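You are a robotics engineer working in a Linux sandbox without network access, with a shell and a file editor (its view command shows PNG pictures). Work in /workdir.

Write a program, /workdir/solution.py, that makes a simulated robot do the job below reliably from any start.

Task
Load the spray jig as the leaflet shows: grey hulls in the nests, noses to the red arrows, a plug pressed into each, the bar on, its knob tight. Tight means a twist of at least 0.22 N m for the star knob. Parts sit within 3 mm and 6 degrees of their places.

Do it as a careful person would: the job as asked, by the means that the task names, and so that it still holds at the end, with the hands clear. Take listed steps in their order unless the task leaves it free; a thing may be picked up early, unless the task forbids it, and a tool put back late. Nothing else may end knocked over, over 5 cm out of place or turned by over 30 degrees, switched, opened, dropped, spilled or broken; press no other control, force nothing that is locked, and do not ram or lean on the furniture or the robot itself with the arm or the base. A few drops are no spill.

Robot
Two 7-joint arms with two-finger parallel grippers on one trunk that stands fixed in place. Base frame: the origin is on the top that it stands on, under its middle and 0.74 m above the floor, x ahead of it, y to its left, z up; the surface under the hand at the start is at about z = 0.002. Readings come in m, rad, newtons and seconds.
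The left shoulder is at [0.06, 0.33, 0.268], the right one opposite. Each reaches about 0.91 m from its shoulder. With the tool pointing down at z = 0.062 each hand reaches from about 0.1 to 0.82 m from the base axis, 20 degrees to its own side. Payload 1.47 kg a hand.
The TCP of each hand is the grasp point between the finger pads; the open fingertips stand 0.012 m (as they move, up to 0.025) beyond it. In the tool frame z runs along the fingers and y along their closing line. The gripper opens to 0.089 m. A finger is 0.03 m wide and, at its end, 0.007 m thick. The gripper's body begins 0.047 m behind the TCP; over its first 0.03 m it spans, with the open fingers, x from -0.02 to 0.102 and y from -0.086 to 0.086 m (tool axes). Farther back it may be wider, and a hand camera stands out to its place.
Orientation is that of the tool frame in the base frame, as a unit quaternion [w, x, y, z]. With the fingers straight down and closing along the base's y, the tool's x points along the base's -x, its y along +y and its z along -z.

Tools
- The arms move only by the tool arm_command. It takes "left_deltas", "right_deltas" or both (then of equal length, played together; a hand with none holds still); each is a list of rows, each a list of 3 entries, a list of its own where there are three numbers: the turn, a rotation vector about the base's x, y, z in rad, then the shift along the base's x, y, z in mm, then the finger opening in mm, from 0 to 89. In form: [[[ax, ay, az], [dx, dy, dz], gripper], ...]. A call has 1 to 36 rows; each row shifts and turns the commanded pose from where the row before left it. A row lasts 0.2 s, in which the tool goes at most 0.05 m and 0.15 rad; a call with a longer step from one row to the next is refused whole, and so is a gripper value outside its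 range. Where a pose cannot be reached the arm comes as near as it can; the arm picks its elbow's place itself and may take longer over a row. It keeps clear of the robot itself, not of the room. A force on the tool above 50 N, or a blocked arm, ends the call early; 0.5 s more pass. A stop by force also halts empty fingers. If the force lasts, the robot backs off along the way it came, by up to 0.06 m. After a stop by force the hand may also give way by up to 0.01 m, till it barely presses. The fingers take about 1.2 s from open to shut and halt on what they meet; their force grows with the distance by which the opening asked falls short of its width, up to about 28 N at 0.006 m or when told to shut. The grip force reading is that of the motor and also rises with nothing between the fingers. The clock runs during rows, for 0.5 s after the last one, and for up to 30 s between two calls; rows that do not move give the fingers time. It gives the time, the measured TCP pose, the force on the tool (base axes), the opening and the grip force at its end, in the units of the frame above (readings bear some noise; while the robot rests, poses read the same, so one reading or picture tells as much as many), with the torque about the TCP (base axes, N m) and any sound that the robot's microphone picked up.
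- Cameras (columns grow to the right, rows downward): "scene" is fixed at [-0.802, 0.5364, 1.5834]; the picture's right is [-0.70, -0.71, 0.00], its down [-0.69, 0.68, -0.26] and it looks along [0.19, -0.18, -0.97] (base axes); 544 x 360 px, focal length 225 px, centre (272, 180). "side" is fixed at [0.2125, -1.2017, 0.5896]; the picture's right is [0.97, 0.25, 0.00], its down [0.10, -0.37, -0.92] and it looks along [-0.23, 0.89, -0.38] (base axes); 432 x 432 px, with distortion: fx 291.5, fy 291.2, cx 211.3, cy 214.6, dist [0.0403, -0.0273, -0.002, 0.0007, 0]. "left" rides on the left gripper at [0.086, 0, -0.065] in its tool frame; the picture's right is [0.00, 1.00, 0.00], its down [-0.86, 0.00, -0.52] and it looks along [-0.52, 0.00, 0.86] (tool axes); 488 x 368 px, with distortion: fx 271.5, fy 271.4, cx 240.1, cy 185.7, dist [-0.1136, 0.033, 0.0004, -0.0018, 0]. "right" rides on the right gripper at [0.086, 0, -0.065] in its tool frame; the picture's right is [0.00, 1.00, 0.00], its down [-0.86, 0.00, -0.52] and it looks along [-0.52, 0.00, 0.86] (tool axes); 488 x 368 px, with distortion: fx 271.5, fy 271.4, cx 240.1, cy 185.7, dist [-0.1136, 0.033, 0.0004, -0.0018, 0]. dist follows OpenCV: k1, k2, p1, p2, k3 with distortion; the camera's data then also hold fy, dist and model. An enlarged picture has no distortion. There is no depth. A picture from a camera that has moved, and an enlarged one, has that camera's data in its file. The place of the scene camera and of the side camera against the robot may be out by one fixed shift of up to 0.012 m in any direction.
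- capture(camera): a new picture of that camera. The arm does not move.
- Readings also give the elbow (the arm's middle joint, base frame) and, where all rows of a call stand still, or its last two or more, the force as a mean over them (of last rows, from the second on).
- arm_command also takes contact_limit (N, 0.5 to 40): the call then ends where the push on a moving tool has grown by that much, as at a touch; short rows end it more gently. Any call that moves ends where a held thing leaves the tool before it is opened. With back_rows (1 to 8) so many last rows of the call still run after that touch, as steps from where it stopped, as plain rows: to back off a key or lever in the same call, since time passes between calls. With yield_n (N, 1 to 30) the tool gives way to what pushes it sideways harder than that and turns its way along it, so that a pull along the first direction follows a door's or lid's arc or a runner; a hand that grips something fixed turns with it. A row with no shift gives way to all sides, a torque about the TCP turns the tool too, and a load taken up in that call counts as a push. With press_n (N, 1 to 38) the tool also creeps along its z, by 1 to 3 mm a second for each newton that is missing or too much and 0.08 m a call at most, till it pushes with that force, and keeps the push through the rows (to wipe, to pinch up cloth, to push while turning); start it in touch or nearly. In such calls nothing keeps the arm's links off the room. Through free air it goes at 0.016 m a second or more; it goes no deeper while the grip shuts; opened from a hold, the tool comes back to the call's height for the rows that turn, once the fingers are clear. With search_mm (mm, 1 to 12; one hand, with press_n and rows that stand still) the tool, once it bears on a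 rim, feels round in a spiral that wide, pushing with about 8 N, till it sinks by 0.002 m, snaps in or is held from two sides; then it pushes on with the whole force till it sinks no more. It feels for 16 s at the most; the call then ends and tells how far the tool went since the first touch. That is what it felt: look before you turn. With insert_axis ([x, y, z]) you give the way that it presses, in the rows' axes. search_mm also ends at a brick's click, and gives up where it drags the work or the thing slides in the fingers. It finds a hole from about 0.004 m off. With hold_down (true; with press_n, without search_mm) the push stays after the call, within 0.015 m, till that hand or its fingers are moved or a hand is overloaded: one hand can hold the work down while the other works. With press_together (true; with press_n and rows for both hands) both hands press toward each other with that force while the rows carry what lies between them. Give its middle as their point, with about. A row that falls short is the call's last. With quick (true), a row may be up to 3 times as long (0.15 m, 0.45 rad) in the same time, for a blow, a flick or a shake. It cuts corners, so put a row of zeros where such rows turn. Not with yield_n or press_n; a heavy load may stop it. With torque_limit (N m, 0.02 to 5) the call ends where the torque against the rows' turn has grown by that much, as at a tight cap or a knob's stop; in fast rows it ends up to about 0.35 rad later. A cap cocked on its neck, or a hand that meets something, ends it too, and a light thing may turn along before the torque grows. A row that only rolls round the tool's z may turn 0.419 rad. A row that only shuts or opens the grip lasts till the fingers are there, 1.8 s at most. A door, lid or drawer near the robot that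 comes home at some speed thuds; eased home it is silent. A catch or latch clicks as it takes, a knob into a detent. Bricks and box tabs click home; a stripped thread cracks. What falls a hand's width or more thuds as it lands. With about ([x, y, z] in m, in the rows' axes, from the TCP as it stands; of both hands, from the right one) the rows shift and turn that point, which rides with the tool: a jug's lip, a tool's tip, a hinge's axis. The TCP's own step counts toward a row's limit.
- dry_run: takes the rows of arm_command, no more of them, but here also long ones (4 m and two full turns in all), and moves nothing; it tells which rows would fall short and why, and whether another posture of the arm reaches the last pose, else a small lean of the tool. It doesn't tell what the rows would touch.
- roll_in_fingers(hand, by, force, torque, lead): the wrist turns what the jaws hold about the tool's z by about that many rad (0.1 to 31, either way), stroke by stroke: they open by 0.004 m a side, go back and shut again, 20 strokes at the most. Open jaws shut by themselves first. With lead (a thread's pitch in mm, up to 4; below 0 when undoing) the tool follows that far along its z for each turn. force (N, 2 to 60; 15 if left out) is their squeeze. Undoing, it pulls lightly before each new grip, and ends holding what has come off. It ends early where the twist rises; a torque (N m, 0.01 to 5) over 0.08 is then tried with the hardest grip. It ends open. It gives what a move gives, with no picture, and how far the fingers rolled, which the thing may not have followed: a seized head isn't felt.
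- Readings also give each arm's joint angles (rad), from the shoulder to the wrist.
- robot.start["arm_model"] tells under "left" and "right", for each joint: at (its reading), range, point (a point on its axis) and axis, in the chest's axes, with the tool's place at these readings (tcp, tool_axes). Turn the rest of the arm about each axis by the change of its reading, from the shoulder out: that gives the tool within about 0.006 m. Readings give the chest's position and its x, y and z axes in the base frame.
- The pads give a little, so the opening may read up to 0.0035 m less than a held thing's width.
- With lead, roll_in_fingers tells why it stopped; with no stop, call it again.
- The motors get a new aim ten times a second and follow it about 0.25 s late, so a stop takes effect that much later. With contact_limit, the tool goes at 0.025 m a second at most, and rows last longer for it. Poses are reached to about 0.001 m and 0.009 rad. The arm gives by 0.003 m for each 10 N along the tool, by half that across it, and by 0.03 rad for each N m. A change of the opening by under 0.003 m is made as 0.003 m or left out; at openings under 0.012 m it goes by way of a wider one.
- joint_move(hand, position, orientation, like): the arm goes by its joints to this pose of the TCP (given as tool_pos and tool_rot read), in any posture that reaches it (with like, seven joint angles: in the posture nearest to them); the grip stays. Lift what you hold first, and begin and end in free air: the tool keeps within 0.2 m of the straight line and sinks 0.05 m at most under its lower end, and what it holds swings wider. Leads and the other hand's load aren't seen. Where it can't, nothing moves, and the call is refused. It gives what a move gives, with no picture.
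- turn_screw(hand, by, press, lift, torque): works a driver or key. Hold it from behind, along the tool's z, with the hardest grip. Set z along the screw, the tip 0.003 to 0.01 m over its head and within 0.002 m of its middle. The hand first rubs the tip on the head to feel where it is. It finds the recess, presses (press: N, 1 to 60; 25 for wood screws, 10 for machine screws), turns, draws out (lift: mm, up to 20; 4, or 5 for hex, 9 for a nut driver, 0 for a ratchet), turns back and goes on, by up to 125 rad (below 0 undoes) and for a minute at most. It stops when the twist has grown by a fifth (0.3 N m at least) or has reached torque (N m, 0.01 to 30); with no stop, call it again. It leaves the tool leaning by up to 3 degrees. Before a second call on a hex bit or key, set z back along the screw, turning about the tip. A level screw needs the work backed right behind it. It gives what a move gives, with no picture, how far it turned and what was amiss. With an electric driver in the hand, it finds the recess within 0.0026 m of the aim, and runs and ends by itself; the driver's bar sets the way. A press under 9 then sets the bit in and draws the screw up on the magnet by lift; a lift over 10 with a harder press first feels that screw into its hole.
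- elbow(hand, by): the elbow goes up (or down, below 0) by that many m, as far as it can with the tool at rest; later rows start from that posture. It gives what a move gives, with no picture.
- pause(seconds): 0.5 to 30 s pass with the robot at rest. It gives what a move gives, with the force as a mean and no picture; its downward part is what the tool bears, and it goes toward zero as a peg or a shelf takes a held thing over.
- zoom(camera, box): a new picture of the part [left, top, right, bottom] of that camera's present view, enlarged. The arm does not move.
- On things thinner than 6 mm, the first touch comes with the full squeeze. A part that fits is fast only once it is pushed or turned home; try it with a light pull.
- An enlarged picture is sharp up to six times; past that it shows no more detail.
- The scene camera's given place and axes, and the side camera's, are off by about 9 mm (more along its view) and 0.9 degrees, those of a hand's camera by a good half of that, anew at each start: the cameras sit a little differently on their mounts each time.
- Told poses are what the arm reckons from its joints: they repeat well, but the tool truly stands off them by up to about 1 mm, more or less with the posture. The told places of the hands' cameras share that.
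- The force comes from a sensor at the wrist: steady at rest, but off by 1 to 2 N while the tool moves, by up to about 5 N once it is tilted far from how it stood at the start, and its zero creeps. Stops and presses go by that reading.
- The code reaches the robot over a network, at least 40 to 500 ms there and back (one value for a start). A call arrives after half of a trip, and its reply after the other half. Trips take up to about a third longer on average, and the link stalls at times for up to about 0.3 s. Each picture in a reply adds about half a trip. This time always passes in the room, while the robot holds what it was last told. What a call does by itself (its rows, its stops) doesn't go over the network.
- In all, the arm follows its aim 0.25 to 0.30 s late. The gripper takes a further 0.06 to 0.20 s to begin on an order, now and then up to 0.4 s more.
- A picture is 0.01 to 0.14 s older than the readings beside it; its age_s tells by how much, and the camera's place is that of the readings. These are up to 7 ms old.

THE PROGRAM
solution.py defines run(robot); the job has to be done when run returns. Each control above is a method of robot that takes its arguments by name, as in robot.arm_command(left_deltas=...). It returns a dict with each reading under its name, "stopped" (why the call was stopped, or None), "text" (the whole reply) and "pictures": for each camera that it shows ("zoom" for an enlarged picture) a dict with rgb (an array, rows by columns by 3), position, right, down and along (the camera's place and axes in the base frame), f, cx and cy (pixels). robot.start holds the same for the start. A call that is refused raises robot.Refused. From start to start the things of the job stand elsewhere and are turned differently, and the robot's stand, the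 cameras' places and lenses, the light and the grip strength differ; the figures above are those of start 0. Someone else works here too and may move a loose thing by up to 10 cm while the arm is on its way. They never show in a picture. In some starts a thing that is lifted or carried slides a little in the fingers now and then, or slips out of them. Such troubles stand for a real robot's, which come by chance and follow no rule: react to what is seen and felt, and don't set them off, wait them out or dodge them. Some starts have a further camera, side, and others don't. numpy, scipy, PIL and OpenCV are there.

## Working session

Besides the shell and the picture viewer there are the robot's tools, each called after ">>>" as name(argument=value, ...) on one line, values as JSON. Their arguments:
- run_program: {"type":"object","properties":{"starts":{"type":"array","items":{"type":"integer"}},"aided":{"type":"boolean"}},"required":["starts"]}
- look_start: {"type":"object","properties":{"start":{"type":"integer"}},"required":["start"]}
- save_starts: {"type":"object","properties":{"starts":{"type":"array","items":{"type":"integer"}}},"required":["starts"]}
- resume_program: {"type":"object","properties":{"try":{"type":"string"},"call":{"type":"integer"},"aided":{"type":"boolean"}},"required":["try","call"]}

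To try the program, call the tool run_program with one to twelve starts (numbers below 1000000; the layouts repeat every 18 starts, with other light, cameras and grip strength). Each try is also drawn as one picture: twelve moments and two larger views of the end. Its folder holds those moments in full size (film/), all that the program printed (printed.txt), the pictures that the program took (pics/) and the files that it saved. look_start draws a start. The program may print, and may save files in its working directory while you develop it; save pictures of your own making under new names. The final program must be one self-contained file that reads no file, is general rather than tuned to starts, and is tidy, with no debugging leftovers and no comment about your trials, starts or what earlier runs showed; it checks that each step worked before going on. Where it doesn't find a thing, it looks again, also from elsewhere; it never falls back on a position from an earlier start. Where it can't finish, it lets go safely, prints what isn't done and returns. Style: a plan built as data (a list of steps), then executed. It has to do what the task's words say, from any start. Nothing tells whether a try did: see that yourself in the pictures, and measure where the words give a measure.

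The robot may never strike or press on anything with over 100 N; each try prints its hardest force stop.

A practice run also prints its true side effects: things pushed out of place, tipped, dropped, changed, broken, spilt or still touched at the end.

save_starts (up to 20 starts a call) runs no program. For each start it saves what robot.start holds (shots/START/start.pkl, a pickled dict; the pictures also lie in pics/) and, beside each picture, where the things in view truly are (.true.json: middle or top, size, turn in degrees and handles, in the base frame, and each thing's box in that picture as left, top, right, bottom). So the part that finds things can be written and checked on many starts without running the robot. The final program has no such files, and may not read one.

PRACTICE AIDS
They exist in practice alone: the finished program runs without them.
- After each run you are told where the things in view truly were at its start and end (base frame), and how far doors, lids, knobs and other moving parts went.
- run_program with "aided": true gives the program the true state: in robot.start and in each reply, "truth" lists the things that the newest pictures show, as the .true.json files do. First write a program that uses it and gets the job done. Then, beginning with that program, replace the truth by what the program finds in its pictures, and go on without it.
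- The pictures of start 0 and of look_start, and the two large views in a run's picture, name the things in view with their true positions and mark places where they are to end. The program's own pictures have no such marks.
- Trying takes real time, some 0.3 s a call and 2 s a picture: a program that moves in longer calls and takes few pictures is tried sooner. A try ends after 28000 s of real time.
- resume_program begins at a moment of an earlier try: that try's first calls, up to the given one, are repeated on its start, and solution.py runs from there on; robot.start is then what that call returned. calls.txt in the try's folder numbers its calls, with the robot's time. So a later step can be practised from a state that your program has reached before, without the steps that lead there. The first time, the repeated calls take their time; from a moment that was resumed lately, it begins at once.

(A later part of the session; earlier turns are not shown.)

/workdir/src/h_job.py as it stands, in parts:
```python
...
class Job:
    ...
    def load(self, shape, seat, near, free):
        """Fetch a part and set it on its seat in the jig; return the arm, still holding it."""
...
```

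>>> run_program(starts=[0,1,2,4,6,7], aided=true)

```text
start 0: the program ran to its end; ended at 285 s after 183 calls; force stops 0; side effects: pressed on wallx- with the arm or base; picture: runs/016_start0/film.png
truly, at the start (base frame, m): primed hull middle [0.313, 0.486, 0.017], turned -70.0 degrees; primed hull middle [0.338, 0.408, 0.017], turned -75.0 degrees; primed hull middle [0.456, -0.237, 0.017], turned 100.0 degrees; primed hull middle [0.468, -0.318, 0.017], turned -84.0 degrees; clamp bar middle [0.438, 0.065, 0.008], turned -96.0 degrees; masking plug middle [0.224, 0.372, 0.015], turned -72.0 degrees; masking plug middle [0.338, -0.254, 0.015], turned -82.0 degrees; masking plug middle [0.349, -0.335, 0.015], turned -82.0 degrees; star knob middle [0.158, -0.115, 0.011], turned 157.0 degrees; blue kitting tray middle [0.283, 0.434, 0.007], turned -72.0 degrees; leaflet middle [0.599, 0.06, 0.133], turned -91.0 degrees
truly, at the end (base frame, m): primed hull middle [0.32, 0.179, 0.021], turned -90.0 degrees; primed hull middle [0.319, 0.105, 0.021], turned -90.0 degrees; primed hull middle [0.319, 0.014, 0.021], turned -90.0 degrees; primed hull middle [0.318, -0.06, 0.021], turned -90.0 degrees; clamp bar middle [0.438, 0.065, 0.008], turned -96.0 degrees; masking plug middle [0.315, 0.105, 0.033], turned -134.0 degrees; masking plug middle [0.316, 0.179, 0.033], turned -102.0 degrees; masking plug middle [0.337, -0.254, 0.015], turned -82.0 degrees; masking plug middle [0.349, -0.335, 0.015], turned -82.0 degrees; star knob middle [0.158, -0.115, 0.011], turned 157.0 degrees; blue kitting tray middle [0.283, 0.433, 0.007], turned -72.0 degrees; shipping label middle [0.209, -0.66, 0.075], turned -90.0 degrees; label feeder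 middle [0.235, -0.66, 0.038], turned -90.0 degrees; blue kitting tray middle [0.418, -0.284, 0.007], turned -82.0 degrees; green model box middle [0.024, -0.62, 0.021], turned -2.0 degrees
set_fingers<recover [308.6 466.  280.7] [-152.1   -0.5   -0.2] q7 1.00 F[0.2, 0.5, 0.1] w70.6  {'stops so far': 1}
   #169 269s l follow<recover [308.8 463.7 279.4] [-152.7   -0.9   -0.2] q7 1.00 F[0.2, 0.4, 0.2] w70.6  {'stops so far': 1}
   #170 270s r set_fingers<recover [ 310.  -499.9  299. ] [146.    0.2   0.3] q7 0.82 F[0.5, -0.3, 0.0] w72.2  {'stops so far': 1}
   #171 271s r follow<recover [ 310.  -499.9  299. ] [146.    0.2   0.3] q7 0.82 F[0.4, -0.6, -0.1] w72.2  {'stops so far': 1}
   #173 273s l follow<go<park<use [309.3 463.9 278.9] [-152.6   -0.9   -0.2] q7 1.00 F[0.8, -0.1, -0.4] w70.6 stopped in row 3 (left hand): the arm was blocked (forearm on something outside); the commanded pose is now the measured one {'stops so far': 2}
plug in hull 3: the left arm was stopped: stopped in row 3 (left hand): the arm was blocked (forearm on something outside); the commanded pose is now the measured one
   #174 274s l set_fingers<recover [309.3 464.1 279.2] [-152.6   -0.8   -0.1] q7 1.00 F[0.4, 0.4, 0.1] w81.5  {'stops so far': 2}
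   #175 276s l follow<recover [309.3 464.1 279.2] [-152.6   -0.8   -0.2] q7 1.00 F[0.5, 0.4, 0.0] w81.5  {'stops so far': 2}
   #176 277s r set_fingers<recover [ 310.  -499.9  299. ] [146.    0.2   0.3] q7 0.82 F[0.6, -0.6, 0.1] w83.1  {'stops so far': 2}
   #177 278s r follow<recover [ 310.  -499.9  299. ] [146.    0.2   0.3] q7 0.82 F[0.8, -0.5, 0.0] w83.1  {'stops so far': 2}
   #179 280s l follow<go<park<use [309.2 466.4 279.5] [-152.2   -0.8   -0.4] q7 1.00 F[0.2, 0.2, 0.2] w81.5 stopped in row 3 (left hand): the arm was blocked (forearm on something outside); the commanded pose is now the measured one {'stops so far': 3}
plug in hull 3: the left arm was stopped: stopped in row 3 (left hand): the arm was blocked (forearm on something outside); the commanded pose is now the measured one
   #180 281s l set_fingers<recover [309.2 466.2 279.3] [-152.3   -0.8   -0.4] q7 1.00 F[0.3, 0.2, 0.2] w88.9  {'stops so far': 3}
   #181 282s l follow<recover [309.2 466.2 279.3] [-152.3   -0.8   -0.4] q7 1.00 F[0.3, 0.3, 0.2] w88.9  {'stops so far': 3}
   #182 283s r set_fingers<recover [ 310.  -499.9  299. ] [146.    0.2   0.3] q7 0.82 F[0.6, -0.3, -0.1] w88.9  {'stops so far': 3}
   #183 285s r follow<recover [ 310.  -499.9  299. ] [146.    0.2   0.3] q7 0.82 F[0.7, -0.5, 0.4] w88.9  {'stops so far': 3}
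Not done: plug in hull 3; plug in hull 4; bar on its posts; knob tight; hands clear
END real 260s cpu 14s robot 285s calls 183 pics 45

start 1: the program ran to its end; ended at 426 s after 235 calls; force stops 0; side effects: none; picture: runs/016_start1/film.png
truly, at the start (base frame, m): primed hull middle [0.37, 0.366, 0.017], turned -111.0 degrees; primed hull middle [0.338, 0.291, 0.017], turned -116.0 degrees; primed hull middle [0.38, -0.288, 0.017], turned 103.0 degrees; primed hull middle [0.395, -0.369, 0.017], turned -81.0 degrees; clamp bar middle [0.455, -0.004, 0.008], turned -87.0 degrees; masking plug middle [0.262, -0.311, 0.015], turned -79.0 degrees; masking plug middle [0.277, -0.391, 0.015], turned -79.0 degrees; star knob middle [0.022, -0.182, 0.011], turned 49.0 degrees; blue kitting tray middle [0.312, 0.346, 0.007], turned -113.0 degrees; leaflet middle [0.598, 0.01, 0.133], turned -90.0 degrees; blue kitting tray middle [0.343, -0.337, 0.007], turned -79.0 degrees
truly, at the end (base frame, m): primed hull middle [0.319, 0.055, 0.021], turned -90.0 degrees; primed hull middle [0.32, 0.13, 0.021], turned -90.0 degrees; primed hull middle [0.319, -0.035, 0.021], turned -90.0 degrees; primed hull middle [0.32, -0.11, 0.021], turned -90.0 degrees; clamp bar middle [0.358, -0.005, 0.038], turned -90.0 degrees; masking plug middle [0.315, 0.055, 0.033], turned 156.0 degrees; masking plug middle [0.316, 0.13, 0.033], turned -113.0 degrees; masking plug middle [0.315, -0.035, 0.033], turned -19.0 degrees; masking plug middle [0.316, -0.11, 0.033], turned -19.0 degrees; star knob middle [0.022, -0.182, 0.011], turned 49.0 degrees; blue kitting tray middle [0.312, 0.346, 0.007], turned -113.0 degrees; blue kitting tray middle [0.343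, -0.337, 0.007], turned -79.0 degrees; leaflet middle [0.598, 0.01, 0.133], turned -90.0 degrees
 0 err [-0.5 -1.  -1.1]
   #230 418s r follow<bring<load<lay_bar [314.3  10.5 108.5] [-89.6   0.    0. ] q7 -0.01 F[-0.3, -0.2, 0.4] w0.0 stopped in row 10 (right hand): the held thing left the tool; the commanded pose is now the measured one 
bar on its posts: the right arm was stopped: stopped in row 10 (right hand): the held thing left the tool; the commanded pose is now the measured one
   #231 419s l set_fingers<recover [309.5 500.1 299.4] [-145.9    0.     0.3] q7 0.69 F[0.0, 0.0, 0.0] w70.9  
   #232 421s l follow<recover [309.5 500.1 299.4] [-145.9    0.     0.3] q7 0.69 F[0.0, -0.1, 0.1] w70.9  
   #234 426s r follow<bring<put_aside<recover [174.8   9.6 108.3] [-179.9    0.     0. ] q7 1.62 F[-0.3, 0.0, 0.4] w0.0  
   #235 pic60 r look<regard<lower<put_aside
      fit regard bar x1 [174.0 9.7 79.9] yaw -179.9 up(-0.1,-0.0,1.00) moved [0. 0. 0.] agree [0.0] | true [0.358, -0.005, 0.038] yaw -90.0 tilt 179 err [-184.    14.7   47.9]
CRASH Traceback (most recent call last):
  File "solution.py", line 1006, in run
    step.action(job, *step.arguments)
    ~~~~~~~~~~~^^^^^^^^^^^^^^^^^^^^^^
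  File "solution.py", line 966, in lay_bar
    arm = self.load(BAR, seat, (-0.13, 0, 0), 26 * MM)
  File "solution.py", line 919, in load
    pose = self.bring(arm, [arm.jig @ seat], 5) if upright else None
           ~~~~~~~~~~^^^^^^^^^^^^^^^^^^^^^^^^^^
  File "solution.py", line 889, in bring
    arm.follow(route)
    ~~~~~~~~~~^^^^^^^
  File "solution.py", line 586, in follow
    raise Trouble(f"the {self.name} arm was stopped: {reply['stopped']}")
<run_path>.Trouble: the right arm was stopped: stopped in row 10 (right hand): the held thing left the tool; the commanded pose is now the measured one

During handling of the above exception, another exception occurred:

Traceback (most recent call last):
  File "solution.py", line 1093, in run
    _run(_Proxy(robot))
    ~~~~^^^^^^^^^^^^^^^
  File "solution.py", line 1011, in run
    job.recover()
    ~~~~~~~~~~~^^
  File "solution.py", line 987, in recover
    self.put_aside(arm)
    ~~~~~~~~~~~~~~^^^^^
  File "solution.py", line 909, in put_aside
    self.lower(arm, pose, 8 * MM)
    ~~~~~~~~~~^^^^^^^^^^^^^^^^^^^
  File "solution.py", line 895, in lower
    self.regard(arm)
    ~~~~~~~~~~~^^^^^
  File "solution.py", line 873, in regard
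    raise Trouble(f"the {shape.name} is not in the fingers as it was")
<run_path>.Trouble: the bar is not in the fingers as it was

END real 382s cpu 21s robot 426s calls 235 pics 61

start 2: the program ran to its end; ended at 309 s after 212 calls; force stops 0; side effects: pressed on wallx- with the arm or base; picture: runs/016_start2/film.png
truly, at the start (base frame, m): primed hull middle [0.367, 0.358, 0.017], turned -63.0 degrees; primed hull middle [0.402, 0.283, 0.017], turned -68.0 degrees; primed hull middle [0.344, -0.356, 0.017], turned 97.0 degrees; primed hull middle [0.351, -0.438, 0.017], turned -87.0 degrees; clamp bar middle [0.485, -0.109, 0.008], turned -89.0 degrees; masking plug middle [0.259, 0.307, 0.015], turned -65.0 degrees; masking plug middle [0.293, 0.233, 0.015], turned -65.0 degrees; masking plug middle [0.224, -0.366, 0.015], turned -85.0 degrees; masking plug middle [0.231, -0.448, 0.015], turned -85.0 degrees; star knob middle [0.224, 0.022, 0.012], turned -175.0 degrees; blue kitting tray middle [0.303, -0.401, 0.007], turned -85.0 degrees; leaflet middle [0.647, 0.0, 0.133], turned -89.0 degrees; blue kitting tray middle [0.344, 0.302, 0.007], turned -65.0 degrees
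truly, at the end (base frame, m): primed hull middle [0.37, 0.08, 0.021], turned -90.0 degrees; primed hull middle [0.369, 0.006, 0.021], turned -90.0 degrees; primed hull middle [0.37, -0.16, 0.021], turned -90.0 degrees; primed hull middle [0.368, -0.085, 0.021], turned -90.0 degrees; clamp bar middle [0.485, -0.109, 0.008], turned -89.0 degrees; masking plug middle [0.366, 0.08, 0.033], turned -65.0 degrees; masking plug middle [0.25, -0.041, 0.011], turned -95.0 degrees; masking plug middle [0.224, -0.366, 0.015], turned -85.0 degrees; masking plug middle [0.231, -0.448, 0.015], turned -85.0 degrees; star knob middle [0.224, 0.022, 0.012], turned -175.0 degrees; blue kitting tray middle [0.344, 0.301, 0.007], turned -65.0 degrees; blue kitting tray middle [0.303, -0.401, 0.007], turned -85.0 degrees; shipping label middle [0.259, -0.76, 0.075], turned -90.0 degrees; label feeder middle [0.285, -0.76, 0.038], turned -90.0 degrees; leaflet middle [0.647, 0.0, 0.133], turned -89.0 degrees; green model box middle [0.074, -0.72, 0.021], turned -2.0 degrees
ops so far': 6}
   #197 290s l set_fingers<recover [251.3 -42.5 104.7] [120.1  -3.7  -0.1] q7 0.03 F[0.2, -0.2, 0.2] w47.5  {'stops so far': 6}
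   #198 291s l follow<recover [251.3 -42.5 104.8] [120.1  -3.7  -0.1] q7 0.03 F[0.7, 0.1, -0.1] w47.5  {'stops so far': 6}
   #199 292s r set_fingers<recover [ 310.4 -500.5  300.4] [145.9   0.1   0.2] q7 -0.07 F[-0.1, -0.1, -0.4] w88.9  {'stops so far': 6}
   #200 293s r follow<recover [ 310.4 -500.5  300.5] [145.9   0.1   0.2] q7 -0.07 F[-0.1, -0.3, -0.5] w88.9  {'stops so far': 6}
   #202 297s l follow<go<overlook<search [298.5 166.3 192.8] [153.3  12.4   0.2] q7 0.40 F[0.4, 0.0, -0.3] w47.5 stopped in row 10 (left hand): the arm was blocked (forearm on something outside); the commanded pose is now the measured one {'stops so far': 7}
plug in hull 2: the left arm was stopped: stopped in row 10 (left hand): the arm was blocked (forearm on something outside); the commanded pose is now the measured one
   #203 298s l set_fingers<recover [298.5 166.3 192.6] [153.4  12.5   0.2] q7 0.40 F[0.3, -0.1, -0.3] w58.5  {'stops so far': 7}
   #204 300s l follow<recover [298.5 166.3 192.7] [153.4  12.5   0.2] q7 0.40 F[0.3, -0.1, -0.6] w58.5  {'stops so far': 7}
   #205 300s r set_fingers<recover [ 310.4 -500.5  300.5] [145.9   0.1   0.2] q7 -0.07 F[-0.6, 0.1, 0.1] w88.9  {'stops so far': 7}
   #206 302s r follow<recover [ 310.4 -500.5  300.4] [145.9   0.1   0.2] q7 -0.07 F[-0.6, 0.0, -0.2] w88.9  {'stops so far': 7}
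   #208 304s l follow<go<overlook<search [303.9 185.7 202. ] [156.9  13.9  -0.2] q7 0.37 F[0.1, -0.2, -0.4] w58.5 stopped in row 4 (left hand): the arm was blocked; the commanded pose is now the measured one {'stops so far': 8}
plug in hull 2: the left arm was stopped: stopped in row 4 (left hand): the arm was blocked; the commanded pose is now the measured one
   #209 305s l set_fingers<recover [304.  185.8 201.8] [156.9  13.9  -0. ] q7 0.37 F[0.1, -0.2, -0.6] w69.5  {'stops so far': 8}
   #210 307s l follow<recover [304.  185.8 201.8] [156.9  13.9  -0. ] q7 0.37 F[0.1, 0.2, -0.4] w69.5  {'stops so far': 8}
   #211 308s r set_fingers<recover [ 310.4 -500.5  300.4] [145.9   0.1   0.2] q7 -0.07 F[-0.2, -0.1, -0.3] w88.9  {'stops so far': 8}
   #212 309s r follow<recover [ 310.4 -500.5  300.4] [145.9   0.1   0.2] q7 -0.07 F[-0.1, -0.4, -0.2] w88.9  {'stops so far': 8}
Not done: plug in hull 2; plug in hull 3; plug in hull 4; bar on its posts; knob tight; hands clear
END real 259s cpu 14s robot 309s calls 212 pics 44

start 4: the program ran to its end; ended at 224 s after 152 calls; force stops 0; side effects: pressed on wallx- with the arm or base; picture: runs/016_start4/film.png
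truly, at the start (base frame, m): primed hull middle [0.348, 0.402, 0.017], turned -95.0 degrees; primed hull middle [0.338, 0.321, 0.017], turned -100.0 degrees; primed hull middle [0.37, -0.316, 0.017], turned 83.0 degrees; primed hull middle [0.357, -0.397, 0.017], turned -101.0 degrees; clamp bar middle [0.453, -0.014, 0.008], turned -84.0 degrees; masking plug middle [0.229, 0.417, 0.015], turned -97.0 degrees; masking plug middle [0.219, 0.335, 0.015], turned -97.0 degrees; masking plug middle [0.252, -0.297, 0.015], turned -99.0 degrees; masking plug middle [0.238, -0.378, 0.015], turned -99.0 degrees; star knob middle [0.192, -0.136, 0.012], turned -145.0 degrees; leaflet middle [0.601, -0.035, 0.133], turned -90.0 degrees; blue kitting tray middle [0.319, -0.35, 0.007], turned -99.0 degrees; blue kitting tray middle [0.299, 0.367, 0.007], turned -97.0 degrees
truly, at the end (base frame, m): primed hull middle [0.319, 0.056, 0.021], turned -90.0 degrees; primed hull middle [0.319, 0.13, 0.021], turned -90.0 degrees; primed hull middle [0.319, -0.11, 0.021], turned -90.0 degrees; primed hull middle [0.319, -0.036, 0.021], turned -90.0 degrees; clamp bar middle [0.453, -0.014, 0.008], turned -84.0 degrees; masking plug middle [0.229, 0.417, 0.015], turned -97.0 degrees; masking plug middle [0.219, 0.335, 0.015], turned -97.0 degrees; masking plug middle [0.252, -0.297, 0.015], turned -99.0 degrees; masking plug middle [0.238, -0.378, 0.015], turned -99.0 degrees; star knob middle [0.192, -0.136, 0.012], turned -145.0 degrees; blue kitting tray middle [0.299, 0.367, 0.007], turned -97.0 degrees; shipping label middle [0.209, -0.71, 0.075], turned -90.0 degrees; blue kitting tray middle [0.319, -0.35, 0.007], turned -99.0 degrees; label feeder middle [0.235, -0.71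, 0.038], turned -90.0 degrees; leaflet middle [0.601, -0.035, 0.133], turned -90.0 degrees; green model box middle [0.024, -0.67, 0.021], turned -2.0 degrees
.8   11.6    1.3] q7 1.05 F[0.0, 0.4, 0.1] w72.0  {'stops so far': 2}
   #138 207s l follow<recover [312.7 223.6 173. ] [-177.6   11.7    2. ] q7 1.05 F[-0.1, 0.3, 0.2] w72.0  {'stops so far': 2}
   #139 208s r set_fingers<recover [ 310.3 -499.5  299.9] [145.7  -0.1   0. ] q7 -0.14 F[0.4, 0.1, 0.0] w88.8  {'stops so far': 2}
   #140 210s r follow<recover [ 310.3 -499.5  299.9] [145.7  -0.1   0. ] q7 -0.14 F[0.6, 0.0, -0.1] w88.8  {'stops so far': 2}
   #142 212s l follow<go<overlook<search [315.  225.9 183.1] [-178.    12.6    2.2] q7 1.02 F[0.2, 0.0, 0.4] w72.0 stopped in row 3 (left hand): the arm was blocked (forearm on something outside); the commanded pose is now the measured one {'stops so far': 3}
plug in hull 1: the left arm was stopped: stopped in row 3 (left hand): the arm was blocked (forearm on something outside); the commanded pose is now the measured one
   #143 213s l set_fingers<recover [315.1 225.8 183.5] [-177.8   12.4    2.3] q7 1.02 F[0.1, 0.1, 0.1] w83.2  {'stops so far': 3}
   #144 214s l follow<recover [315.1 225.7 183.5] [-177.8   12.4    2.3] q7 1.02 F[0.0, 0.2, 0.2] w83.2  {'stops so far': 3}
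   #145 215s r set_fingers<recover [ 310.5 -499.9  300.1] [145.7  -0.1   0. ] q7 -0.13 F[0.5, -0.4, 0.2] w88.8  {'stops so far': 3}
   #146 217s r follow<recover [ 310.5 -499.9  300.1] [145.7  -0.1   0. ] q7 -0.13 F[0.4, 0.1, -0.1] w88.8  {'stops so far': 3}
   #148 219s l follow<go<overlook<search [313.6 230.7 187.7] [-177.7   12.9    1.9] q7 0.98 F[0.1, 0.3, 0.5] w83.2 stopped in row 3 (left hand): the arm was blocked (forearm on something outside); the commanded pose is now the measured one {'stops so far': 4}
plug in hull 1: the left arm was stopped: stopped in row 3 (left hand): the arm was blocked (forearm on something outside); the commanded pose is now the measured one
   #149 220s l set_fingers<recover [313.6 230.7 187.7] [-177.7   12.9    1.9] q7 0.98 F[0.0, 0.2, 0.5] w88.8  {'stops so far': 4}
   #150 222s l follow<recover [313.6 230.7 187.7] [-177.7   12.9    1.9] q7 0.98 F[0.2, 0.2, 0.3] w88.8  {'stops so far': 4}
   #151 222s r set_fingers<recover [ 310.5 -499.9  300.1] [145.7  -0.1   0. ] q7 -0.13 F[0.6, 0.1, 0.0] w88.8  {'stops so far': 4}
   #152 224s r follow<recover [ 310.5 -499.9  300.1] [145.7  -0.1   0. ] q7 -0.13 F[0.4, 0.0, 0.2] w88.8  {'stops so far': 4}
Not done: plug in hull 1; plug in hull 2; plug in hull 3; plug in hull 4; bar on its posts; knob tight; hands clear
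END real 196s cpu 9s robot 224s calls 152 pics 36

start 6: the program ran to its end; ended at 50 s after 32 calls; force stops 0; side effects: none; picture: runs/016_start6/film.png
truly, at the start (base frame, m): primed hull middle [0.418, 0.328, 0.017], turned -82.0 degrees; primed hull middle [0.426, 0.246, 0.017], turned -87.0 degrees; primed hull middle [0.324, -0.352, 0.017], turned 84.0 degrees; primed hull middle [0.312, -0.433, 0.017], turned -100.0 degrees; clamp bar middle [0.462, -0.058, 0.008], turned -89.0 degrees; masking plug middle [0.299, 0.316, 0.015], turned -84.0 degrees; masking plug middle [0.307, 0.234, 0.015], turned -84.0 degrees; masking plug middle [0.205, -0.334, 0.015], turned -98.0 degrees; masking plug middle [0.193, -0.415, 0.015], turned -98.0 degrees; star knob middle [0.188, -0.129, 0.011], turned 15.0 degrees; blue kitting tray middle [0.377, 0.282, 0.007], turned -84.0 degrees; blue kitting tray middle [0.274, -0.386, 0.007], turned -98.0 degrees; leaflet middle [0.638, -0.049, 0.133], turned -89.0 degrees
truly, at the end (base frame, m): primed hull middle [0.418, 0.328, 0.017], turned -82.0 degrees; primed hull middle [0.426, 0.246, 0.017], turned -87.0 degrees; primed hull middle [0.324, -0.352, 0.017], turned 84.0 degrees; primed hull middle [0.312, -0.433, 0.017], turned -100.0 degrees; clamp bar middle [0.462, -0.058, 0.008], turned -89.0 degrees; masking plug middle [0.307, 0.234, 0.015], turned -84.0 degrees; masking plug middle [0.205, -0.334, 0.015], turned -98.0 degrees; masking plug middle [0.193, -0.415, 0.015], turned -98.0 degrees; star knob middle [0.188, -0.129, 0.011], turned 15.0 degrees; blue kitting tray middle [0.274, -0.386, 0.007], turned -98.0 degrees; shipping label middle [0.259, -0.76, 0.075],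 turned -90.0 degrees; blue kitting tray middle [0.377, 0.282, 0.007], turned -84.0 degrees; label feeder middle [0.285, -0.76, 0.038], turned -90.0 degrees; green model box middle [0.074, -0.72, 0.021], turned -2.0 degrees
306.6 466.5 287.9] [-146.     0.9    0. ] q7 0.68 F[0.3, 0.3, -0.6] w88.7  {'stops so far': 1}
   #19 36s r set_fingers<recover [ 310.1 -499.9  299.4] [145.9   0.3   0. ] q7 0.30 F[-0.1, 0.2, 0.0] w88.7  {'stops so far': 1}
   #20 37s r follow<recover [ 310.1 -499.9  299.4] [145.9   0.3   0. ] q7 0.30 F[-0.1, 0.2, 0.1] w88.7  {'stops so far': 1}
   #22 39s l follow<go<park<use [305.3 469.5 287.1] [-146.2    0.5   -0.4] q7 0.67 F[-0.2, 0.1, -0.7] w88.7 stopped in row 3 (left hand): the arm was blocked (forearm on something outside); the commanded pose is now the measured one {'stops so far': 2}
jig located with the right camera: the left arm was stopped: stopped in row 3 (left hand): the arm was blocked (forearm on something outside); the commanded pose is now the measured one
   #23 40s l set_fingers<recover [305.3 469.5 287.1] [-146.2    0.5   -0.4] q7 0.67 F[-0.3, 0.1, -0.6] w88.7  {'stops so far': 2}
   #24 41s l follow<recover [305.3 469.5 287.1] [-146.2    0.5   -0.4] q7 0.67 F[-0.1, 0.0, -0.7] w88.7  {'stops so far': 2}
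   #25 42s r set_fingers<recover [ 310.1 -499.7  299.4] [145.9   0.3   0. ] q7 0.30 F[-0.2, 0.3, 0.0] w88.7  {'stops so far': 2}
   #26 44s r follow<recover [ 310.1 -499.7  299.5] [145.9   0.3   0. ] q7 0.30 F[-0.1, 0.2, 0.0] w88.7  {'stops so far': 2}
   #28 45s l follow<go<park<use [304.8 471.9 286.7] [-146.4    0.3   -0.7] q7 0.66 F[0.0, 0.3, -0.6] w88.7 stopped in row 3 (left hand): the arm was blocked (forearm on something outside); the commanded pose is now the measured one {'stops so far': 3}
jig located with the right camera: the left arm was stopped: stopped in row 3 (left hand): the arm was blocked (forearm on something outside); the commanded pose is now the measured one
   #29 46s l set_fingers<recover [304.9 471.8 286.9] [-146.4    0.4   -0.6] q7 0.66 F[0.1, 0.3, -0.5] w88.7  {'stops so far': 3}
   #30 48s l follow<recover [304.9 471.8 286.9] [-146.4    0.4   -0.6] q7 0.66 F[0.1, 0.4, -0.6] w88.7  {'stops so far': 3}
   #31 49s r set_fingers<recover [ 310.1 -499.9  299.5] [145.9   0.3   0. ] q7 0.30 F[-0.2, 0.2, 0.0] w88.7  {'stops so far': 3}
   #32 50s r follow<recover [ 310.1 -499.9  299.4] [145.9   0.3   0. ] q7 0.30 F[-0.2, 0.2, 0.0] w88.7  {'stops so far': 3}
Not done: jig located with the right camera; hull in nest 1; hull in nest 2; hull in nest 3; hull in nest 4; plug in hull 1; plug in hull 2; plug in hull 3; plug in hull 4; bar on its posts; knob tight; hands clear
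END real 36s cpu 1s robot 50s calls 32 pics 4

start 7: the program ran to its end; ended at 441 s after 284 calls; force stops 1, the hardest at 50 N; side effects: jig bar is still touched; picture: runs/016_start7/film.png
truly, at the start (base frame, m): primed hull middle [0.334, 0.429, 0.017], turned -63.0 degrees; primed hull middle [0.369, 0.355, 0.017], turned -68.0 degrees; primed hull middle [0.365, -0.31, 0.017], turned 79.0 degrees; primed hull middle [0.346, -0.39, 0.017], turned -105.0 degrees; clamp bar middle [0.503, 0.003, 0.008], turned -92.0 degrees; masking plug middle [0.226, 0.377, 0.015], turned -65.0 degrees; masking plug middle [0.261, 0.303, 0.015], turned -65.0 degrees; masking plug middle [0.248, -0.283, 0.015], turned -103.0 degrees; masking plug middle [0.229, -0.363, 0.015], turned -103.0 degrees; star knob middle [0.205, -0.043, 0.011], turned 175.0 degrees; leaflet middle [0.638, -0.09, 0.133], turned -89.0 degrees; blue kitting tray middle [0.312, -0.34, 0.007], turned -103.0 degrees; blue kitting tray middle [0.311, 0.372, 0.007], turned -65.0 degrees
truly, at the end (base frame, m): primed hull middle [0.37, 0.055, 0.021], turned -90.0 degrees; primed hull middle [0.371, 0.129, 0.021], turned -90.0 degrees; primed hull middle [0.37, -0.11, 0.021], turned -90.0 degrees; primed hull middle [0.37, -0.035, 0.021], turned -90.0 degrees; clamp bar middle [0.227, 0.003, 0.062], turned -1.0 degrees; masking plug middle [0.366, -0.035, 0.033], turned -72.0 degrees; masking plug middle [0.366, -0.11, 0.033], turned -103.0 degrees; star knob middle [0.205, -0.043, 0.011], turned 175.0 degrees; shipping label middle [0.259, -0.71, 0.075], turned -90.0 degrees; label feeder middle [0.285, -0.71, 0.038], turned -90.0 degrees; blue kitting tray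 middle [0.312, -0.34, 0.007], turned -103.0 degrees; blue kitting tray middle [0.311, 0.372, 0.007], turned -65.0 degrees; green model box middle [0.074, -0.67, 0.021], turned -2.0 degrees; leaflet middle [0.638, -0.09, 0.133], turned -89.0 degrees
ree [0.99] | true [0.364, 0.008, 0.088] yaw -90.0 tilt 0 err [ 0.8  2.6 -2.4]
   #279 432s l follow<lower<load<lay_bar [364.8   8.7  99.4] [90.2  0.3 -0.2] q7 -0.95 F[0.5, -0.1, -2.5] w20.1  {'stops so far': 1}
   #280 434s l feel<lower<load<lay_bar [364.5   8.9  91.7] [90.2  0.3 -0.2] q7 -0.98 F[1.0, 0.1, -2.0] w20.1 TOUCH {'stops so far': 1}
bar on its posts: the bar does not go onto its seat
   #282 439s l follow<bring<put_aside<recover [226.8   9.6 110.6] [179.7   0.2   0.2] q7 1.27 F[0.9, -0.5, -2.1] w20.1  {'stops so far': 1}
   #283 pic68 l look<regard<lower<put_aside
      fit regard bar x1 [224.4 9.8 79.5] yaw -0.3 up(-0.1,0.2,1.00) moved [-0.1  0.  -0.2] agree [1.0] | true [0.226, 0.009, 0.088] yaw 0.0 tilt 0 err [-1.6  0.8 -2.5]
   #284 441s l follow<lower<put_aside<recover [228.4   3.9  77.2] [179.    0.1   0.6] q7 1.16 F[0.9, -0.1, -1.1] w20.1 stopped in row 4 (left hand): the force on the tool passed its limit at 50 N (the readings are from after the stop); the commanded pose is now the measured one {'stops so far': '2, the hardest at 50 N'}
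CRASH Traceback (most recent call last):
  File "solution.py", line 1006, in run
    step.action(job, *step.arguments)
    ~~~~~~~~~~~^^^^^^^^^^^^^^^^^^^^^^
  File "solution.py", line 966, in lay_bar
    arm = self.load(BAR, seat, (-0.13, 0, 0), 26 * MM)
  File "solution.py", line 923, in load
    raise Trouble(f"the {shape.name} does not go onto its seat")
<run_path>.Trouble: the bar does not go onto its seat

During handling of the above exception, another exception occurred:

Traceback (most recent call last):
  File "solution.py", line 1093, in run
    _run(_Proxy(robot))
    ~~~~^^^^^^^^^^^^^^^
  File "solution.py", line 1011, in run
    job.recover()
    ~~~~~~~~~~~^^
  File "solution.py", line 987, in recover
    self.put_aside(arm)
    ~~~~~~~~~~~~~~^^^^^
  File "solution.py", line 909, in put_aside
    self.lower(arm, pose, 8 * MM)
    ~~~~~~~~~~^^^^^^^^^^^^^^^^^^^
  File "solution.py", line 896, in lower
    arm.follow([raised(pose, free) @ np.linalg.inv(arm.grip)])
    ~~~~~~~~~~^^^^^^^^^^^^^^^^^^^^^^^^^^^^^^^^^^^^^^^^^^^^^^^^
  File "solution.py", line 586, in follow
    raise Trouble(f"the {self.name} arm was stopped: {reply['stopped']}")
<run_path>.Trouble: the left arm was stopped: stopped in row 4 (left hand): the force on the tool passed its limit at 50 N (the readings are from after the stop); the commanded pose is now the measured one

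END real 414s cpu 23s robot 441s calls 284 pics 69
```

View /workdir/runs/016_start6/film.png

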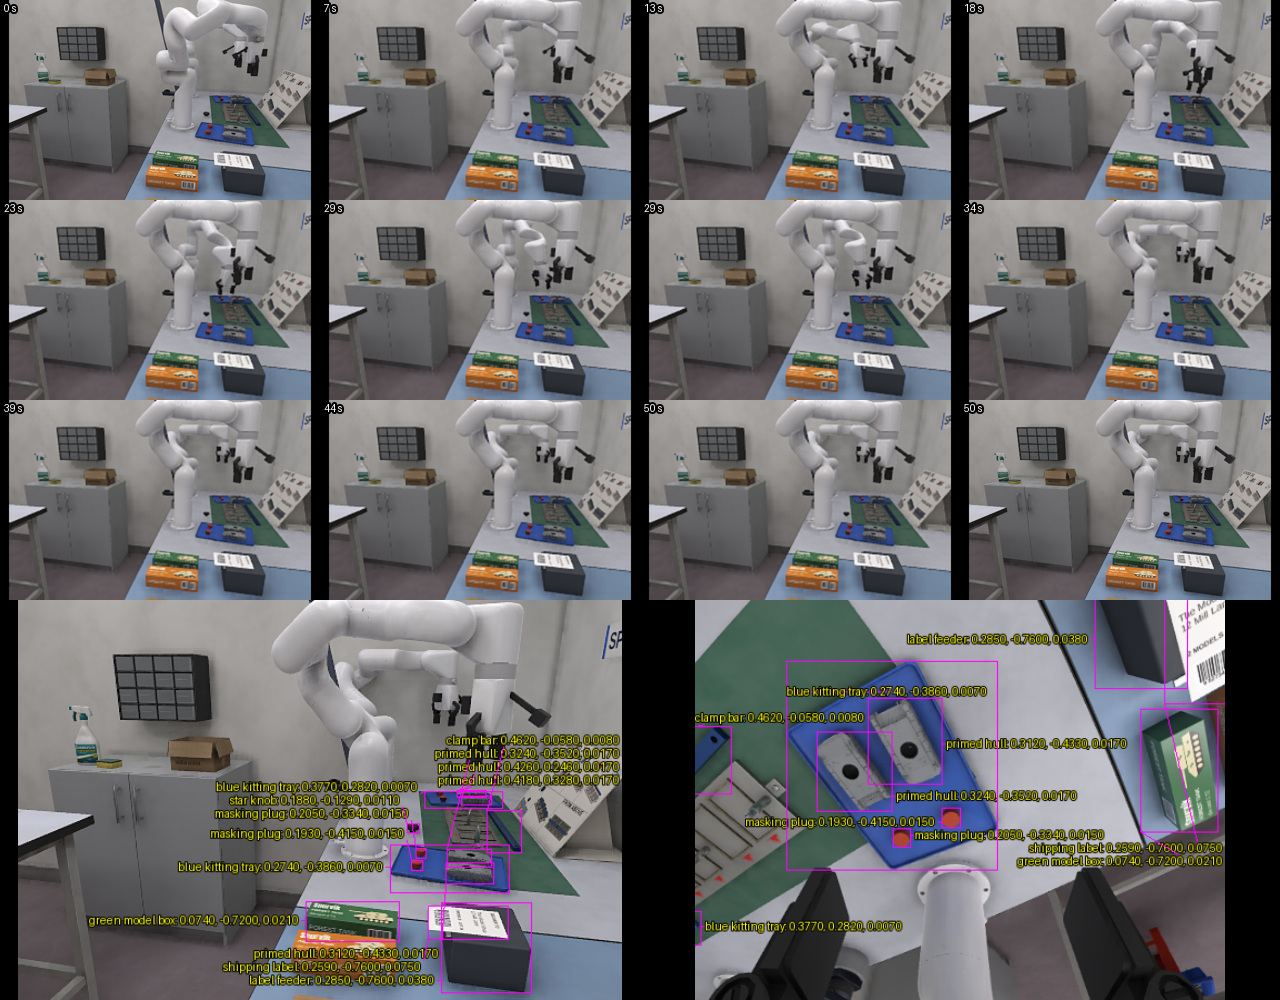

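```bash
cd /workdir && head -40 runs/016_start6/printed.txt; head -20 runs/016_start6/calls.txt | cut -c1-300; python3 - <<'E'
import pickle
s=pickle.load(open('shots/6/start.pkl','rb'))
print({k:v for k,v in s.items() if k not in('pictures','text')})
print(s['text'])
E
```

```text
   #2 7s r follow<go<park<use [ 310.  -499.8  299.4] [145.9   0.3   0. ] q7 0.30 F[-0.1, 0.2, 0.1] w88.7  
   #4 13s l follow<go<overlook<find_jig [264.9  90.9 286.8] [130.2  23.   -0.3] q7 -0.30 F[-0.3, -0.2, -0.2] w88.7  
   #5 pic0 l look<overlook<find_jig<learn_jig
   #7 18s l follow<go<learn_jig [339.8 -92.3 162.8] [30.2 15.1 -0.1] q7 -1.89 F[0.0, -0.2, -0.3] w88.7  
   #8 pic1 l look<learn_jig
   #10 23s l follow<go<learn_jig [305.8 -22.9 130. ] [125.   -0.1   0.1] q7 0.00 F[0.0, 0.2, -0.5] w88.7  
   #11 pic2 l look<learn_jig
   #13 28s l follow<go<learn_jig [286.   27.5 162.9] [-138.    14.9    0.2] q7 1.94 F[0.1, 0.1, -0.4] w88.7  
   #14 pic3 l look<learn_jig
      CAL [ 95.    5.1 -66.6] [ 3.8 -5.1 14.5] [364.9 -40.6 0.4] yaw 179.7 up(0.0,0.0,1.00) res [0.1 0.2 0.1 0.  0.2 0.1 0.3 0.1 0.  0.3 0.1 0.1 0. ]
done: jig located with the left camera
   #16 33s l follow<go<park<use [307.1 466.3 288.2] [-145.9    0.8    0.2] q7 0.68 F[0.2, 0.2, -0.6] w88.7 stopped in row 13 (left hand): the arm was blocked; the commanded pose is now the measured one {'stops so far': 1}
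jig located with the right camera: the left arm was stopped: stopped in row 13 (left hand): the arm was blocked; the commanded pose is now the measured one
   #17 34s l set_fingers<recover [306.9 466.3 288. ] [-145.9    0.9    0. ] q7 0.68 F[0.1, 0.2, -0.5] w88.7  {'stops so far': 1}
   #18 35s l follow<recover [306.6 466.5 287.9] [-146.     0.9    0. ] q7 0.68 F[0.3, 0.3, -0.6] w88.7  {'stops so far': 1}
   #19 36s r set_fingers<recover [ 310.1 -499.9  299.4] [145.9   0.3   0. ] q7 0.30 F[-0.1, 0.2, 0.0] w88.7  {'stops so far': 1}
   #20 37s r follow<recover [ 310.1 -499.9  299.4] [145.9   0.3   0. ] q7 0.30 F[-0.1, 0.2, 0.1] w88.7  {'stops so far': 1}
   #22 39s l follow<go<park<use [305.3 469.5 287.1] [-146.2    0.5   -0.4] q7 0.67 F[-0.2, 0.1, -0.7] w88.7 stopped in row 3 (left hand): the arm was blocked (forearm on something outside); the commanded pose is now the measured one {'stops so far': 2}
jig located with the right camera: the left arm was stopped: stopped in row 3 (left hand): the arm was blocked (forearm on something outside); the commanded pose is now the measured one
   #23 40s l set_fingers<recover [305.3 469.5 287.1] [-146.2    0.5   -0.4] q7 0.67 F[-0.3, 0.1, -0.6] w88.7  {'stops so far': 2}
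   #24 41s l follow<recover [305.3 469.5 287.1] [-146.2    0.5   -0.4] q7 0.67 F[-0.1, 0.0, -0.7] w88.7  {'stops so far': 2}
   #25 42s r set_fingers<recover [ 310.1 -499.7  299.4] [145.9   0.3   0. ] q7 0.30 F[-0.2, 0.3, 0.0] w88.7  {'stops so far': 2}
   #26 44s r follow<recover [ 310.1 -499.7  299.5] [145.9   0.3   0. ] q7 0.30 F[-0.1, 0.2, 0.0] w88.7  {'stops so far': 2}
   #28 45s l follow<go<park<use [304.8 471.9 286.7] [-146.4    0.3   -0.7] q7 0.66 F[0.0, 0.3, -0.6] w88.7 stopped in row 3 (left hand): the arm was blocked (forearm on something outside); the commanded pose is now the measured one {'stops so far': 3}
jig located with the right camera: the left arm was stopped: stopped in row 3 (left hand): the arm was blocked (forearm on something outside); the commanded pose is now the measured one
   #29 46s l set_fingers<recover [304.9 471.8 286.9] [-146.4    0.4   -0.6] q7 0.66 F[0.1, 0.3, -0.5] w88.7  {'stops so far': 3}
   #30 48s l follow<recover [304.9 471.8 286.9] [-146.4    0.4   -0.6] q7 0.66 F[0.1, 0.4, -0.6] w88.7  {'stops so far': 3}
   #31 49s r set_fingers<recover [ 310.1 -499.9  299.5] [145.9   0.3   0. ] q7 0.30 F[-0.2, 0.2, 0.0] w88.7  {'stops so far': 3}
   #32 50s r follow<recover [ 310.1 -499.9  299.4] [145.9   0.3   0. ] q7 0.30 F[-0.2, 0.2, 0.0] w88.7  {'stops so far': 3}
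Not done: jig located with the right camera; hull in nest 1; hull in nest 2; hull in nest 3; hull in nest 4; plug in hull 1; plug in hull 2; plug in hull 3; plug in hull 4; bar on its posts; knob tight; hands clear
END real 36s cpu 1s robot 50s calls 32 pics 4
1 0.2 s dry_run
2 7.1 s arm_command
3 7.4 s dry_run
4 13.0 s arm_command
5 13.2 s capture
6 13.8 s dry_run
7 18.2 s arm_command
8 18.6 s capture
9 19.0 s dry_run
10 23.4 s arm_command
11 23.6 s capture
12 24.0 s dry_run
13 28.4 s arm_command
14 28.6 s capture
15 29.4 s dry_run
16 32.8 s arm_command
17 33.7 s arm_command
18 35.1 s arm_command
19 36.0 s arm_command
20 37.4 s arm_command
{'stopped': None, 'time_s': 0.0, 'left_tool_pos': [0.3779, 0.1029, 0.2942], 'left_tool_rot': [0.0, 0.0, 1.0, 0.0], 'left_contact_force': [0.0, 0.0, 0.0], 'left_wrist_torque': [0.0, 0.0, 0.0], 'left_gripper_width': 0.0887, 'left_grasp_force': 0.0, 'left_joint angles': [0.866, -0.305, -0.215, 2.154, -0.066, 1.286, -2.461], 'left_elbow': [0.0429, 0.3668, 0.5629], 'right_tool_pos': [0.4003, -0.2322, 0.2907], 'right_tool_rot': [0.001, 0.0, 1.0, 0.001], 'right_contact_force': [0.0, 0.0, 0.0], 'right_wrist_torque': [0.0, 0.0, 0.0], 'right_gripper_width': 0.0887, 'right_grasp_force': 0.1, 'right_joint angles': [1.339, -0.682, -0.805, 2.246, -0.476, 1.424, -2.407], 'right_elbow': [0.061, -0.491, 0.5182], 'chest position': [0.0, -0.0, 0.2681], 'chest axes': [[1.0, -0.0002, 0.0], [0.0002, 1.0, 0.0], [0.0, 0.0, 1.0]], 'arm_model': {'left': {'at': [0.86638, -0.30561, -0.2145, 2.15443, -0.0672, 1.28648, -2.46091], 'range': [[-3.05433, 3.05433], [-2.02458, 2.05949], [-3.05433, 3.05433], [-0.05236, 3.15905], [-3.05433, 3.05433], [-1.65806, 3.10669], [-3.05433, 3.05433]], 'point': [[0.06, 0.33, 0.0], [0.06, 0.33, 0.0], [0.0029, 0.3972, 0.2795], [0.0431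, 0.3671, 0.2949], [0.3188, 0.1507, 0.2731], [0.3188, 0.1507, 0.2731], [0.3779, 0.1029, 0.1761]], 'axis': [[0.0, 0.0, -1.0], [0.762, 0.6475, 0.0], [0.1948, -0.2292, -0.9537], [0.6132, 0.7874, -0.064], [-0.7462, 0.6039, 0.2803], [0.6292, 0.7772, 0.0004], [-0.0005, -0.0001, 1.0]], 'slides': [False, False, False, False, False, False, False], 'tcp': [0.378, 0.1029, 0.0264], 'tool_axes': [[-1.0, -0.0002, -0.0005], [-0.0002, 1.0, 0.0001], [0.0005, 0.0001, -1.0]]}, 'right': {'at': [1.33832, -0.6819, -0.80372, 2.24606, -0.47647, 1.42401, -2.40698], 'range': [[-3.05433, 3.05433], [-2.02458, 2.05949], [-3.05433, 3.05433], [-0.05236, 3.15905], [-3.05433, 3.05433], [-1.65806, 3.10669], [-3.05433, 3.05433]], 'point': [[0.06, -0.33, 0.0], [0.06, -0.33, 0.0], [0.0175, -0.5097, 0.2275], [0.0608, -0.4909, 0.2505], [0.3435, -0.2835, 0.2693], [0.3435, -0.2835, 0.2693], [0.4001, -0.2324, 0.1725]], 'axis': [[0.0, 0.0, 1.0], [-0.9731, 0.2304, 0.0], [-0.1452, -0.6133, 0.7764], [-0.5466, 0.7039, 0.4537], [0.7345, 0.6632, -0.144], [-0.6702, 0.7422, -0.0001], [0.0018, 0.0014, -1.0]], 'slides': [False, False, False, False, False, False, False], 'tcp': [0.4003, -0.2322, 0.0227], 'tool_axes': [[-1.0, 0.0002, -0.0018], [0.0002, 1.0, 0.0014], [0.0018, 0.0014, -1.0]]}}}
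time_s: 0.0
left_tool_pos: [0.3779, 0.1029, 0.2942]
left_tool_rot: [0.0, 0.0, 1.0, 0.0]
left_contact_force: [0.0, 0.0, 0.0]
left_wrist_torque: [0.0, 0.0, 0.0]
left_gripper_width: 0.0887
left_grasp_force: 0.0
left_joint angles: [0.866, -0.305, -0.215, 2.154, -0.066, 1.286, -2.461]
left_elbow: [0.0429, 0.3668, 0.5629]
right_tool_pos: [0.4003, -0.2322, 0.2907]
right_tool_rot: [0.001, 0.0, 1.0, 0.001]
right_contact_force: [0.0, 0.0, 0.0]
right_wrist_torque: [0.0, 0.0, 0.0]
right_gripper_width: 0.0887
right_grasp_force: 0.1
right_joint angles: [1.339, -0.682, -0.805, 2.246, -0.476, 1.424, -2.407]
right_elbow: [0.061, -0.491, 0.5182]
chest position: [0.0, -0.0, 0.2681]
chest axes: [[1.0, -0.0002, 0.0], [0.0002, 1.0, 0.0], [0.0, 0.0, 1.0]]
```

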